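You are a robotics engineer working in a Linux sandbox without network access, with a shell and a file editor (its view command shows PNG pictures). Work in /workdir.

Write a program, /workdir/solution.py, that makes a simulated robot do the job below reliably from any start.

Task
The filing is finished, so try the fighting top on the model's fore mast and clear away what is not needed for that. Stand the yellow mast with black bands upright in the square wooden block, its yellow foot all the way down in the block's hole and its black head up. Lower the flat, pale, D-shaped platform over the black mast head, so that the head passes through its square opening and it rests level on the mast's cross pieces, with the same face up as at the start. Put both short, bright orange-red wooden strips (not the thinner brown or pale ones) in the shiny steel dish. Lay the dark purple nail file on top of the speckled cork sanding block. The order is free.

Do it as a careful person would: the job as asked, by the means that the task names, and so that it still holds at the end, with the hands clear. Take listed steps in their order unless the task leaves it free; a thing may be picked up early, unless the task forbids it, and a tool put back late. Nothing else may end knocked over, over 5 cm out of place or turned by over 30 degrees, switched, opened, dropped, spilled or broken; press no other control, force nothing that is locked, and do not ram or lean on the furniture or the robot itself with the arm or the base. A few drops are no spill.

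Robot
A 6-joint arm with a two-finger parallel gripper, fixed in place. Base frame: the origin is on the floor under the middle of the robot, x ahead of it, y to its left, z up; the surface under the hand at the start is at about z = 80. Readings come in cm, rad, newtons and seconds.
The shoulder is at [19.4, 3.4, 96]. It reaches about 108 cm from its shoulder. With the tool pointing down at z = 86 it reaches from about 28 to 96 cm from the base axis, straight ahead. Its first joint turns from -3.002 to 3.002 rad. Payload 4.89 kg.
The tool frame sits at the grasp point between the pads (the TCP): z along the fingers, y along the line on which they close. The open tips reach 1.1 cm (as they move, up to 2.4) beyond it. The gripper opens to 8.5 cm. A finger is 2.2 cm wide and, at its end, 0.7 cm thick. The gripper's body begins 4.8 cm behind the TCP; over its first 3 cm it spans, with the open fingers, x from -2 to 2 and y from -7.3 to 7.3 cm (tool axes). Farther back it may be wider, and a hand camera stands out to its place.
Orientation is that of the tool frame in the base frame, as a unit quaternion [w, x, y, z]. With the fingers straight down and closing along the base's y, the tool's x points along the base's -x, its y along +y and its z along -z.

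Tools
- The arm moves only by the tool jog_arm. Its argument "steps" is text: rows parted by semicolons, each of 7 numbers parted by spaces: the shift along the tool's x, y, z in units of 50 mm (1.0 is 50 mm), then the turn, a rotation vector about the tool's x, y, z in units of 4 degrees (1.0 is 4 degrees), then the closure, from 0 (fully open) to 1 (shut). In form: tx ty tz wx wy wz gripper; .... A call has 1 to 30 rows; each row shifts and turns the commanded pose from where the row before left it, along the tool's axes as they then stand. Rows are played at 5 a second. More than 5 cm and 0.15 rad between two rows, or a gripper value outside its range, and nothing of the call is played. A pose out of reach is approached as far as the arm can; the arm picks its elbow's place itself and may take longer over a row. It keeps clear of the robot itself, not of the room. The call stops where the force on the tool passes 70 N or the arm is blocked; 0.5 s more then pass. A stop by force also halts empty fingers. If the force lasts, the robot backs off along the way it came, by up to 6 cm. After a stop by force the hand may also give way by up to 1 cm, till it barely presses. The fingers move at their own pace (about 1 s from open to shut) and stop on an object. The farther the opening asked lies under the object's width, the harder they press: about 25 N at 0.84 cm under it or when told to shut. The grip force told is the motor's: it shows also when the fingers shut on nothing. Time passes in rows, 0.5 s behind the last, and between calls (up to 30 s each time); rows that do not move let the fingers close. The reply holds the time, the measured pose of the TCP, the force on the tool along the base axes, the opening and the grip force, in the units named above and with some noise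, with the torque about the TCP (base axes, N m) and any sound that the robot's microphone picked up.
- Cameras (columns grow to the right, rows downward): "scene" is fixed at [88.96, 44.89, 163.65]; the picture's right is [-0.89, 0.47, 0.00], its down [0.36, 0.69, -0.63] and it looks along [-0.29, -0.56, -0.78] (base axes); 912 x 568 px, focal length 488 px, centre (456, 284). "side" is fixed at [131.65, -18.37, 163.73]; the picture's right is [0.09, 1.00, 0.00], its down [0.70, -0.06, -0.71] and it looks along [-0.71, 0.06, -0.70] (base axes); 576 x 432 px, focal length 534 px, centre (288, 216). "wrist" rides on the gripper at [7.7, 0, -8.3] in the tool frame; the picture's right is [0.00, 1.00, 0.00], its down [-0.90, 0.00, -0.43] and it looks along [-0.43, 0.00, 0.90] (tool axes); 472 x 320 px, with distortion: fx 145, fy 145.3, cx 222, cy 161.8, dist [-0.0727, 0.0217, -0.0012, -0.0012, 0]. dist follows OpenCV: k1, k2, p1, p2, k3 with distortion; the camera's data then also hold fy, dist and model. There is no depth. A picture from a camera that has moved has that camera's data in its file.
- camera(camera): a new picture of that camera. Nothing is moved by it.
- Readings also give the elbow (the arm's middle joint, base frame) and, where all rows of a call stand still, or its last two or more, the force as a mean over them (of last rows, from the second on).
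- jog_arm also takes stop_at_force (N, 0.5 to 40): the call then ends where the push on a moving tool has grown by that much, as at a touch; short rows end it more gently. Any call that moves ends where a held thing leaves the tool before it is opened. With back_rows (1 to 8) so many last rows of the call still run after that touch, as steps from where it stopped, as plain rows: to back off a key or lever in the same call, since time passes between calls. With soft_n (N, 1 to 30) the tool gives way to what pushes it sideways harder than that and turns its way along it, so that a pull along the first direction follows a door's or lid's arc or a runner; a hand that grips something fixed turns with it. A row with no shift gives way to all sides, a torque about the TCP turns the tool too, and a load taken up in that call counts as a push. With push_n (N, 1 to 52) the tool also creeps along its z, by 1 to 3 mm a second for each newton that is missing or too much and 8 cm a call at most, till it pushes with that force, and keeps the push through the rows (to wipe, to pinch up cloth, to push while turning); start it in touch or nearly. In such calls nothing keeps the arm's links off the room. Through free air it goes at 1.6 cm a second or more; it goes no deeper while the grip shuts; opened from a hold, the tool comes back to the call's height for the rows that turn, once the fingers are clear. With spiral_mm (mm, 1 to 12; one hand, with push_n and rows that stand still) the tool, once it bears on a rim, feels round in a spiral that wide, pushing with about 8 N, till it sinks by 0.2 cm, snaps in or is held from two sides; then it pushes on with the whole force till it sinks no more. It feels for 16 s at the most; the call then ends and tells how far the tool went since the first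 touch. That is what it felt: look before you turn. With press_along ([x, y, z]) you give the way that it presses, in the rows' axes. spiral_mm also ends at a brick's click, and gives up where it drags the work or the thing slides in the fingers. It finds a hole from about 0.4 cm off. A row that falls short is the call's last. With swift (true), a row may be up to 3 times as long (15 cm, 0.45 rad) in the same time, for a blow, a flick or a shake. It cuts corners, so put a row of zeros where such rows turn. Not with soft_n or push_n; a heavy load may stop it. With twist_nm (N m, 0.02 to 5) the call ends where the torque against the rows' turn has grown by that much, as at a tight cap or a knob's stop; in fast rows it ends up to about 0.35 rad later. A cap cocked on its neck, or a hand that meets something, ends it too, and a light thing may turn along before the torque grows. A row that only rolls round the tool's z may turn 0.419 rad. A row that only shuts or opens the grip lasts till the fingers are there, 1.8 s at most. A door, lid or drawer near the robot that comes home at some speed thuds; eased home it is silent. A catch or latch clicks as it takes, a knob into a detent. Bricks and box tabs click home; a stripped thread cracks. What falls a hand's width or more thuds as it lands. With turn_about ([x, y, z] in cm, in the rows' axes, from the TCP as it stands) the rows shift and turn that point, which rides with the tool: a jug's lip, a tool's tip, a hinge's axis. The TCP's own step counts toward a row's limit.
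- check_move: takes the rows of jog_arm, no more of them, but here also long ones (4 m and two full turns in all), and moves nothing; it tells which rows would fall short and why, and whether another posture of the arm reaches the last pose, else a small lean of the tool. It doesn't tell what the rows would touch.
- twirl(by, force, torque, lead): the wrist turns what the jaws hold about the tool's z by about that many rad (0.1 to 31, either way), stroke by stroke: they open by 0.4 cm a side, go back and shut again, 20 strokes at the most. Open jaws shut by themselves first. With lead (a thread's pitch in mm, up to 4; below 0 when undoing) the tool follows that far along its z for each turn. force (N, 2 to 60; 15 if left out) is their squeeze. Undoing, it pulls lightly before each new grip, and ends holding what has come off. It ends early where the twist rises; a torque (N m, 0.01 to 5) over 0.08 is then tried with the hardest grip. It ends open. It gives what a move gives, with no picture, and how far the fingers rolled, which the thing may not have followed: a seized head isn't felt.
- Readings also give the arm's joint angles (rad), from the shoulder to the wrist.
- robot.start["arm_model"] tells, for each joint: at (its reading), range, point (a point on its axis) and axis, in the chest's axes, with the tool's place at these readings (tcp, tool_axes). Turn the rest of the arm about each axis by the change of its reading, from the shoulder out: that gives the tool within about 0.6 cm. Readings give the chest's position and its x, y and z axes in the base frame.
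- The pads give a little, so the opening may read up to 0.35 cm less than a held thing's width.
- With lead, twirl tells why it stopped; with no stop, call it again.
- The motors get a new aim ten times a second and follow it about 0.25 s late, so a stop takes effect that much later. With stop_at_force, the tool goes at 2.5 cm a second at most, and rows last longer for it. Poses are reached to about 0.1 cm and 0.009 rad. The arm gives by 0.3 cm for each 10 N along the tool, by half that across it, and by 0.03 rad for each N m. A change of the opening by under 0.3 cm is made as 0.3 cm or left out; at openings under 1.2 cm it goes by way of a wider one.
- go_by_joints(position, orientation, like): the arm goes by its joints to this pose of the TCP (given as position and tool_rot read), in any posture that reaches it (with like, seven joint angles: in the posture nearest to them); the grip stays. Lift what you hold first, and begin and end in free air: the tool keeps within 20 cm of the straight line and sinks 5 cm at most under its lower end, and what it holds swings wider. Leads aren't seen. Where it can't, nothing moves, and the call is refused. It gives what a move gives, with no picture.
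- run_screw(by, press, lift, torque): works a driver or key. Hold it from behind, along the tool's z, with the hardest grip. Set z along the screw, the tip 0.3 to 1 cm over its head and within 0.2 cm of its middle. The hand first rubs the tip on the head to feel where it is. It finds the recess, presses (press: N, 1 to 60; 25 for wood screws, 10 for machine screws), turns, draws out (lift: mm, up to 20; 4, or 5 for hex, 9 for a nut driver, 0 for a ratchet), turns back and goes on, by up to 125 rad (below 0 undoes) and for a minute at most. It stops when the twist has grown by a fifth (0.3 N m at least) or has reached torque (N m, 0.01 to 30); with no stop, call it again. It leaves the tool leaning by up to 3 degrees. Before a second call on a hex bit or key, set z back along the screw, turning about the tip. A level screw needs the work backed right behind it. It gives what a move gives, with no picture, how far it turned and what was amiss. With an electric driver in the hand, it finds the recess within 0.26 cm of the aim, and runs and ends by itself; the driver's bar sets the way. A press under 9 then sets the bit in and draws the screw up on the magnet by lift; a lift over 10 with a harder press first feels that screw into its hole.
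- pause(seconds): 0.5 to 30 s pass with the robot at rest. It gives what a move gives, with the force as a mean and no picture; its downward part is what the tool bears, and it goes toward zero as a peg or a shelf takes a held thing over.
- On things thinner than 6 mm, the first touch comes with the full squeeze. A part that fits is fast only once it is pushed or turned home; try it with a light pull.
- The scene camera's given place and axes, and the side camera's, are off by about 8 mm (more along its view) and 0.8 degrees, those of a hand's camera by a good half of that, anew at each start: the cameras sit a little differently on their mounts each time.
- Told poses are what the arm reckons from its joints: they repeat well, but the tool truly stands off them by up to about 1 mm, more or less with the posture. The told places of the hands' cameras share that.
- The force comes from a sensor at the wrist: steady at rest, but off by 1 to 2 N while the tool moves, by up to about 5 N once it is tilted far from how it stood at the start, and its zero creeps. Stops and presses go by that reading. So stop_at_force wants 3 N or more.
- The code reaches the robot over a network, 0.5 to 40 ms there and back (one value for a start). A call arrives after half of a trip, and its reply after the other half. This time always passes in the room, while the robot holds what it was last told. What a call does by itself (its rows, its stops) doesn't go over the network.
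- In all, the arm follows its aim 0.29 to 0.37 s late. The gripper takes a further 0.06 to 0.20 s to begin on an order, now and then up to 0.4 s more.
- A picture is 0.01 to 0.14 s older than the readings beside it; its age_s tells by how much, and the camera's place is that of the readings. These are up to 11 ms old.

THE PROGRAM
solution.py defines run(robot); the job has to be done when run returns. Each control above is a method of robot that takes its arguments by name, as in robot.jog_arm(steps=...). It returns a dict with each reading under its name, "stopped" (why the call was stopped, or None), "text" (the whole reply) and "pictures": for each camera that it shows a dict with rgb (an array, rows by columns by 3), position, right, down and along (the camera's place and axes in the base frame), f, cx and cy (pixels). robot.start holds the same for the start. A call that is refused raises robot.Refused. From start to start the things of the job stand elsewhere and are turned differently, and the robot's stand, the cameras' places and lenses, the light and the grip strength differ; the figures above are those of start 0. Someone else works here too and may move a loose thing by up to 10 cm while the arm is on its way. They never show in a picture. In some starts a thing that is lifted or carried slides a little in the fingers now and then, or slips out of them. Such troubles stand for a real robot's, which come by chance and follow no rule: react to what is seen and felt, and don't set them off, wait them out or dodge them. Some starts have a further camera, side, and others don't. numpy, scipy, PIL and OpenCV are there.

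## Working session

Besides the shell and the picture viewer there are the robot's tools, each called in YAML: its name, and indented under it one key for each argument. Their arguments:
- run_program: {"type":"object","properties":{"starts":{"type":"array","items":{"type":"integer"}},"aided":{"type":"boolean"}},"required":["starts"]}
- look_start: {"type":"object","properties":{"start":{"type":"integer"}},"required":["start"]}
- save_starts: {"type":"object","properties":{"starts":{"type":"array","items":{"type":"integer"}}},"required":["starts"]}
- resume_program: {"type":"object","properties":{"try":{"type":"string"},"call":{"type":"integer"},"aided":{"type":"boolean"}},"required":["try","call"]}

Start 0 reads:
time_s: 0.0
position: [32.11, -47.74, 110.77]
tool_rot: [0.0, 0.0, 1.0, 0.0]
contact_force: [0.0, 0.0, 0.0]
ft_torque: [0.0, 0.0, 0.0]
grip_width: 8.51
grasp_force: 0.1
joint angles: [-1.319, 0.087, 0.0, 1.571, 1.658, 1.571, -1.319]
elbow: [7.59, -3.42, 138.3]
chest position: [0.0, 0.02, 96.01]
chest axes: [[1.0, 0.0002, 0.0], [-0.0002, 1.0, 0.0], [0.0, 0.0, 1.0]]
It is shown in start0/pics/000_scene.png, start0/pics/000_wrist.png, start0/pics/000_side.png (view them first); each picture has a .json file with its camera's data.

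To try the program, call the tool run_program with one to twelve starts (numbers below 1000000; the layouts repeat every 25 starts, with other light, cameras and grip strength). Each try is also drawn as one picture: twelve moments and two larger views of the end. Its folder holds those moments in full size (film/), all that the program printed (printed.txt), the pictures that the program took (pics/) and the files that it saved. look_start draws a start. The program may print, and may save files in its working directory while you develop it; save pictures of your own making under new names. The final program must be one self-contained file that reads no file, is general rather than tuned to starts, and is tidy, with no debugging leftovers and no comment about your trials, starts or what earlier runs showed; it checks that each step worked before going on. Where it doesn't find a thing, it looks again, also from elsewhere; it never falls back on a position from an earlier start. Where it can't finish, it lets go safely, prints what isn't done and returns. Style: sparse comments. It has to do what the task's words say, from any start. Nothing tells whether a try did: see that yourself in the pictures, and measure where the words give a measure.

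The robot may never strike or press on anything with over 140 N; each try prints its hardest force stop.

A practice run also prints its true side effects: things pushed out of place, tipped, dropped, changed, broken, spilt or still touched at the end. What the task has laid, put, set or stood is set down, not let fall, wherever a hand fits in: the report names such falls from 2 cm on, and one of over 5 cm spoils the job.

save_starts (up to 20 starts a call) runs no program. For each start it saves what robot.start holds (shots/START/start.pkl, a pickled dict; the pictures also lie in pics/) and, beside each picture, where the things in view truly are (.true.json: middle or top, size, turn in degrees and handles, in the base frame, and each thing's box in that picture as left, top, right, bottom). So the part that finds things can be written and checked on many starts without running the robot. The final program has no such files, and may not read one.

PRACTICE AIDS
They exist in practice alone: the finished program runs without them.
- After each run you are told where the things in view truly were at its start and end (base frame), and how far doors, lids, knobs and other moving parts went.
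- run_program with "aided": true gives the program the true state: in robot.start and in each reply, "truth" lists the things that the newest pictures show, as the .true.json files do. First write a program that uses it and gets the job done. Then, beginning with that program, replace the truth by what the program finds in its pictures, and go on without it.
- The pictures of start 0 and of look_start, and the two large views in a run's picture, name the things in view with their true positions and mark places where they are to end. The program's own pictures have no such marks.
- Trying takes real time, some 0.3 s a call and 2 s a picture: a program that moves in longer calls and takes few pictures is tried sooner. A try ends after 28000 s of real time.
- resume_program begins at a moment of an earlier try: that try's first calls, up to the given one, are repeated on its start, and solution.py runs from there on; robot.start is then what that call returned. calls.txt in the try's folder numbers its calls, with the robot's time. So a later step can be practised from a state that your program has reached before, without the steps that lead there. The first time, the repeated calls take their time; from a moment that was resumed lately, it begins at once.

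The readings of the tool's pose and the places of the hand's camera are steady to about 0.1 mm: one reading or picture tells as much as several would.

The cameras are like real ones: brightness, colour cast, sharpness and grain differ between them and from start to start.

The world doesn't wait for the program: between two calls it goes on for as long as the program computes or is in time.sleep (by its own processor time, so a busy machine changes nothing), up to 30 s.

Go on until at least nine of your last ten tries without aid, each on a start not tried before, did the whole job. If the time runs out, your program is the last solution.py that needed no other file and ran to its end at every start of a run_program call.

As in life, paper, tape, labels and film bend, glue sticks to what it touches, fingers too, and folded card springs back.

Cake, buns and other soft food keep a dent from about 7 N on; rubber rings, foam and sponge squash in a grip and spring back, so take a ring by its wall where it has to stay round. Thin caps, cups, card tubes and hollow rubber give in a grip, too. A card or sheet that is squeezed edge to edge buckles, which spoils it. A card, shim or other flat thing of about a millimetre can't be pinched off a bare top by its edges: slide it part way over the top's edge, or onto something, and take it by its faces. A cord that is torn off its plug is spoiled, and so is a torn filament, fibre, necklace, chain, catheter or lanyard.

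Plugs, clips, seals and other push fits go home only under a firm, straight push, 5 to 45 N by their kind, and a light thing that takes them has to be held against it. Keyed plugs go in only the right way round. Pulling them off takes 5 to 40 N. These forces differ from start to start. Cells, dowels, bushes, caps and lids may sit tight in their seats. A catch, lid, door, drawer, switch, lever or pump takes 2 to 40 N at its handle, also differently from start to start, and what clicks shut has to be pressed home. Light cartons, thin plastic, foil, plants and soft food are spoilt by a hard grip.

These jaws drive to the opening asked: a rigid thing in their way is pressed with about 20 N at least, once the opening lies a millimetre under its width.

```bash
cd /workdir; ls -laR . | head -50; for f in start0/pics/*.json; do echo $f; cat $f; echo; done; nproc; python3 -V
```

```text
.:
total 16
drwxr-xr-x  4 agent agent 4096 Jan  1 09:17 .
drwxr-xr-x 22 root  root  4096 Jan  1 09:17 ..
drwxr-xr-x  2 agent agent 4096 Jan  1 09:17 pics
drwxr-xr-x  3 agent agent 4096 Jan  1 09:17 start0

./pics:
total 8
drwxr-xr-x 2 agent agent 4096 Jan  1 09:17 .
drwxr-xr-x 4 agent agent 4096 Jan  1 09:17 ..

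./start0:
total 12
drwxr-xr-x 3 agent agent 4096 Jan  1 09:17 .
drwxr-xr-x 4 agent agent 4096 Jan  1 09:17 ..
drwxr-xr-x 2 agent agent 4096 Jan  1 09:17 pics

./start0/pics:
total 1544
drwxr-xr-x 2 agent agent   4096 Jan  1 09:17 .
drwxr-xr-x 3 agent agent   4096 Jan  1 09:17 ..
-rw-r--r-- 1 agent agent    193 Jan  1  1970 000_scene.json
-rw-r--r-- 1 agent agent 856028 Jan  1  1970 000_scene.png
-rw-r--r-- 1 agent agent    197 Jan  1  1970 000_side.json
-rw-r--r-- 1 agent agent 459140 Jan  1  1970 000_side.png
-rw-r--r-- 1 agent agent    273 Jan  1  1970 000_wrist.json
-rw-r--r-- 1 agent agent 239847 Jan  1  1970 000_wrist.png
start0/pics/000_scene.json
{"position": [88.96, 44.89, 163.65], "right": [-0.885, 0.4656, 0.0], "down": [0.3625, 0.689, -0.6276], "along": [-0.2922, -0.5554, -0.7785], "f": 487.5, "cx": 456.0, "cy": 284.0, "age_s": 0.04}
start0/pics/000_side.json
{"position": [131.65, -18.37, 163.73], "right": [0.0859, 0.9963, 0.0], "down": [0.7023, -0.0605, -0.7093], "along": [-0.7067, 0.0609, -0.7049], "f": 534.2, "cx": 288.0, "cy": 216.0, "age_s": 0.104}
start0/pics/000_wrist.json
{"position": [24.37, -47.71, 119.03], "right": [-0.0032, 1.0, -0.0003], "down": [0.902, 0.0029, 0.4316], "along": [0.4316, 0.0011, -0.902], "f": 145.0, "cx": 222.0, "cy": 161.8, "fy": 145.3, "dist": [-0.0727, 0.0217, -0.0012, -0.0012, 0], "model": "radial", "age_s": 0.049}
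2
Python 3.13.15
```

View /workdir/start0/pics/000_scene.png

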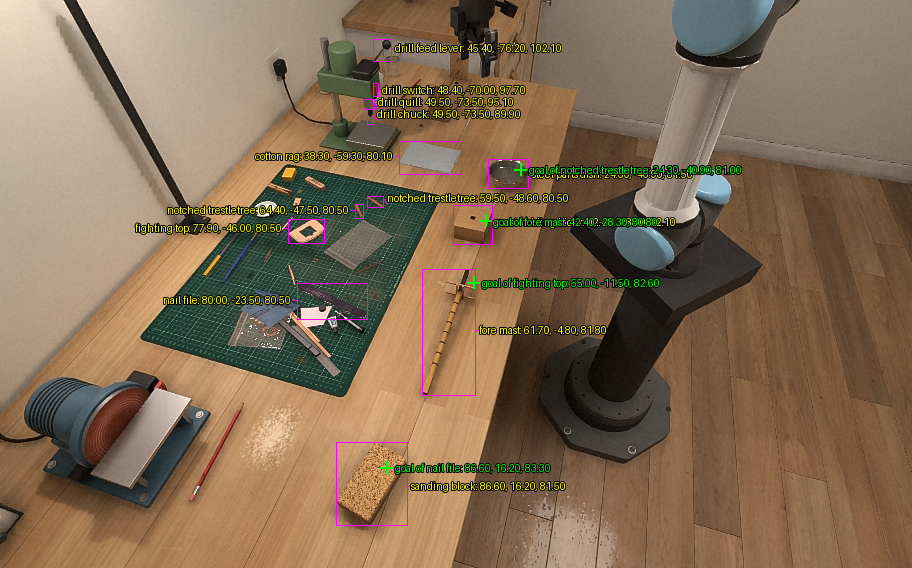

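View /workdir/start0/pics/000_wrist.png

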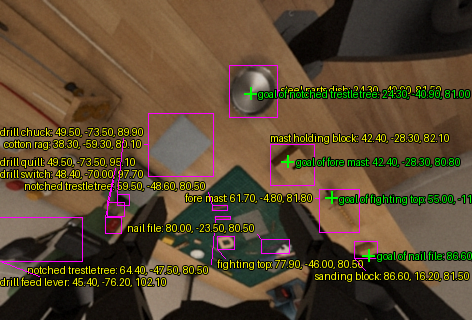

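View /workdir/start0/pics/000_side.png

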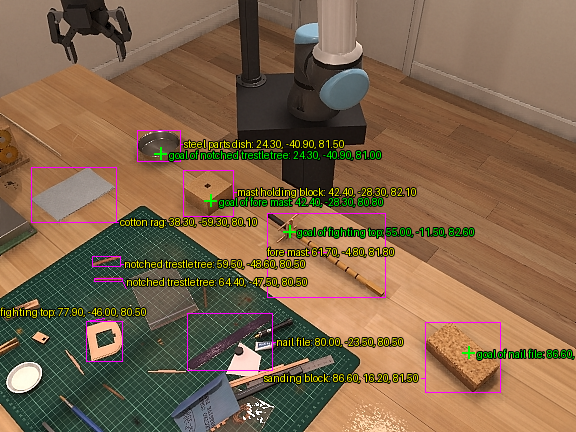

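save_starts:
  starts: [0,1,2,3,4,5,6,7,8,9,10,11,12,13,14]

```text
shots/0: start.pkl, pics/000_scene.true.json, pics/000_wrist.true.json, pics/000_side.true.json
shots/1: start.pkl, pics/000_scene.true.json, pics/000_wrist.true.json, pics/000_side.true.json
shots/2: start.pkl, pics/000_scene.true.json, pics/000_wrist.true.json, pics/000_side.true.json
shots/3: start.pkl, pics/000_scene.true.json, pics/000_wrist.true.json, pics/000_side.true.json
shots/4: start.pkl, pics/000_scene.true.json, pics/000_wrist.true.json, pics/000_side.true.json
shots/5: start.pkl, pics/000_scene.true.json, pics/000_wrist.true.json, pics/000_side.true.json
shots/6: start.pkl, pics/000_scene.true.json, pics/000_wrist.true.json, pics/000_side.true.json
shots/7: start.pkl, pics/000_scene.true.json, pics/000_wrist.true.json, pics/000_side.true.json
shots/8: start.pkl, pics/000_scene.true.json, pics/000_wrist.true.json, pics/000_side.true.json
shots/9: start.pkl, pics/000_scene.true.json, pics/000_wrist.true.json, pics/000_side.true.json
shots/10: start.pkl, pics/000_scene.true.json, pics/000_wrist.true.json, pics/000_side.true.json
shots/11: start.pkl, pics/000_scene.true.json, pics/000_wrist.true.json, pics/000_side.true.json
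shots/12: start.pkl, pics/000_scene.true.json, pics/000_wrist.true.json, pics/000_side.true.json
shots/13: start.pkl, pics/000_scene.true.json, pics/000_wrist.true.json, pics/000_side.true.json
shots/14: start.pkl, pics/000_scene.true.json, pics/000_wrist.true.json, pics/000_side.true.json
```

```bash
cd /workdir; ls -R shots/0; python3 -c "
import json,pickle
d=json.load(open('shots/0/pics/000_scene.true.json'))
print(json.dumps(d,indent=None)[:6000])
s=pickle.load(open('shots/0/start.pkl','rb'))
def show(k,v,ind=0):
    if isinstance(v,dict):
        print(' '*ind+k+':')
        for a,b in v.items(): show(a,b,ind+2)
    elif hasattr(v,'shape') and v.size>20: print(' '*ind+k,v.shape,v.dtype)
    else: print(' '*ind+k,repr(v))
show('s',s)
"
```

```text
shots/0:
pics
start.pkl

shots/0/pics:
000_scene.json
000_scene.png
000_scene.true.json
000_side.json
000_side.png
000_side.true.json
000_wrist.json
000_wrist.png
000_wrist.true.json
{"time_s": 0.0, "things": [{"name": "fore mast", "centre": [61.7, -4.8, 81.8], "size": [5.0, 6.4, 29.5], "yaw": 45.0, "tilt": 85, "foot_top_z": [78.1, 85.5], "box": [422, 269, 475, 395]}, {"name": "mast block socket", "top": [42.4, -28.3, 80.8], "size": [1.2, 1.2], "yaw": -135.0}, {"name": "fighting top", "centre": [77.9, -46.0, 80.5], "size": [5.7, 7.4, 0.3], "yaw": -72.0, "tilt": 0, "foot_top_z": [80.3, 80.6], "box": [288, 219, 324, 243]}, {"name": "mast crosstrees", "top": [55.0, -11.5, 82.6], "size": [6.0, 7.6], "yaw": 45.0}, {"name": "notched trestletree", "centre": [59.5, -48.6, 80.5], "size": [5.4, 0.5, 0.3], "yaw": 111.0, "tilt": 0, "foot_top_z": [80.3, 80.6], "box": [367, 196, 383, 207]}, {"name": "parts dish", "top": [24.3, -40.9, 81.0], "size": [6.6, 6.6], "yaw": -16.0}, {"name": "notched trestletree", "centre": [64.4, -47.5, 80.5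], "size": [5.4, 0.5, 0.3], "yaw": -95.0, "tilt": 0, "foot_top_z": [80.3, 80.6], "box": [355, 204, 363, 218]}, {"name": "nail file", "centre": [80.0, -23.5, 80.5], "size": [17.8, 1.9, 0.3], "yaw": -57.0, "tilt": 0, "foot_top_z": [80.3, 80.6], "box": [297, 283, 367, 319]}, {"name": "sanding block", "centre": [86.6, 16.2, 81.5], "size": [11.0, 6.2, 3.0], "yaw": 33.0, "tilt": 0, "foot_top_z": [80.0, 83.0], "box": [336, 442, 407, 525]}, {"name": "drill switch", "centre": [48.4, -70.0, 97.7], "moves": "turns", "axis": [0.71, 0.71, 0.0], "pivot": [48.6, -70.2, 97.8], "now": -12.0, "shut_open": [-12.0, 12.0], "box": [373, 83, 378, 96]}, {"name": "steel parts dish", "centre": [24.3, -40.9, 81.5], "size": [10.5, 10.2, 2.9], "yaw": -16.0, "tilt": 0, "foot_top_z": [80.0, 82.9], "box": [488, 159, 528, 188]}, {"name": "drill feed lever", "centre": [45.4, -76.2, 102.1], "moves": "turns", "axis": [-0.71, -0.71, 0.0], "pivot": [48.3, -78.3, 97.8], "now": -0.0, "shut_open": [0.0, 60.0], "box": [373, 39, 391, 61]}, {"name": "cotton rag", "centre": [38.3, -59.3, 80.1], "corners": [[39.6, -68.7, 80.1], [47.2, -60.8, 80.1], [36.8, -50.1, 80.1], [29.1, -57.8, 80.1]], "top_z": 80.5, "own_corners": [[36.8, -50.1, 80.1], [36.8, -50.2, 80.3], [47.2, -61.0, 80.2], [47.2, -60.8, 80.1]], "lies_open": 0.52, "box": [399, 141, 461, 174]}, {"name": "drill quill", "centre": [49.5, -73.5, 95.1], "moves": "slides", "axis": [0.0, 0.0, -1.0], "now": -0.0, "shut_open": [0.0, 3.0], "box": [363, 99, 374, 109]}, {"name": "mast holding block", "centre": [42.4, -28.3, 82.1], "size": [7.6, 7.6, 4.2], "yaw": -135.0, "tilt": 0, "foot_top_z": [80.0, 84.2], "box": [453, 205, 492, 244]}, {"name": "drill chuck", "centre": [49.5, -73.5, 89.9], "moves": "turns", "axis": [0.0, 0.0, -1.0], "pivot": [49.5, -73.5, 90.0], "now":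 0.0, "shut_open": [0.0, 360.0], "box": [367, 109, 373, 124]}]}
s:
  stopped None
  text 'time_s: 0.0\nposition: [32.11, -47.74, 110.77]\ntool_rot: [0.0, 0.0, 1.0, 0.0]\ncontact_force: [0.0, 0.0, 0.0]\nft_torque: [0.0, 0.0, 0.0]\ngrip_width: 8.51\ngrasp_force: 0.1\njoint angles: [-1.319, 0.087, 0.0, 1.571, 1.658, 1.571, -1.319]\nelbow: [7.59, -3.42, 138.3]\nchest position: [0.0, 0.02, 96.01]\nchest axes: [[1.0, 0.0002, 0.0], [-0.0002, 1.0, 0.0], [0.0, 0.0, 1.0]]'
  time_s 0.0
  position [32.11, -47.74, 110.77]
  tool_rot [0.0, 0.0, 1.0, 0.0]
  contact_force [0.0, 0.0, 0.0]
  ft_torque [0.0, 0.0, 0.0]
  grip_width 8.51
  grasp_force 0.1
  joint angles [-1.319, 0.087, 0.0, 1.571, 1.658, 1.571, -1.319]
  elbow [7.59, -3.42, 138.3]
  chest position [0.0, 0.02, 96.01]
  chest axes [[1.0, 0.0002, 0.0], [-0.0002, 1.0, 0.0], [0.0, 0.0, 1.0]]
  pictures:
    scene:
      position array([ 88.96,  44.89, 163.65])
      right array([-0.885 ,  0.4656,  0.    ])
      down array([ 0.3625,  0.689 , -0.6276])
      along array([-0.2922, -0.5554, -0.7785])
      f 487.5
      cx 456.0
      cy 284.0
      age_s 0.04
      rgb (568, 912, 3) uint8
    wrist:
      position array([ 24.37, -47.71, 119.03])
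      right array([-3.2e-03,  1.0e+00, -3.0e-04])
      down array([0.902 , 0.0029, 0.4316])
      along array([ 0.4316,  0.0011, -0.902 ])
      f 145.0
      cx 222.0
      cy 161.8
      fy 145.3
      dist array([-0.0727,  0.0217, -0.0012, -0.0012,  0.    ])
      model 'radial'
      age_s 0.049
      rgb (320, 472, 3) uint8
    side:
      position array([131.65, -18.37, 163.73])
      right array([0.0859, 0.9963, 0.    ])
      down array([ 0.7023, -0.0605, -0.7093])
      along array([-0.7067,  0.0609, -0.7049])
      f 534.2
      cx 288.0
      cy 216.0
      age_s 0.104
      rgb (432, 576, 3) uint8
  arm_model:
    at [-1.31895, 0.08657, 0.0, 1.57027, 1.65719, 1.57115, -1.31929]
    range [[-2.96706, 2.96706], [-1.65806, 1.95477], [0.0, 0.0], [0.03491, 2.86234], [-1.15192, 4.76475], [-2.96706, 2.96706], [-3.05433, 3.05433]]
    point [[6.0, 0.0, 0.0], [19.36, 3.44, 0.0], [19.36, 3.44, 0.0], [7.59, -3.38, 42.34], [17.32, -41.2, 38.97], [29.62, -38.04, 38.97], [32.11, -47.73, 28.98]]
    axis [[0.0, 0.0, 1.0], [0.9685, 0.2492, 0.0], [0.0, 0.0, 0.0], [0.9685, 0.2492, 0.0], [-0.9685, -0.2492, 0.0], [-0.2492, 0.9685, -0.0004], [-0.0003, -0.0005, -1.0]]
    slides [False, False, False, False, False, False, False]
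    tcp [32.11, -47.74, 14.77]
    tool_axes [[-1.0, -0.0004, 0.0003], [-0.0004, 1.0, -0.0005], [-0.0003, -0.0005, -1.0]]
```

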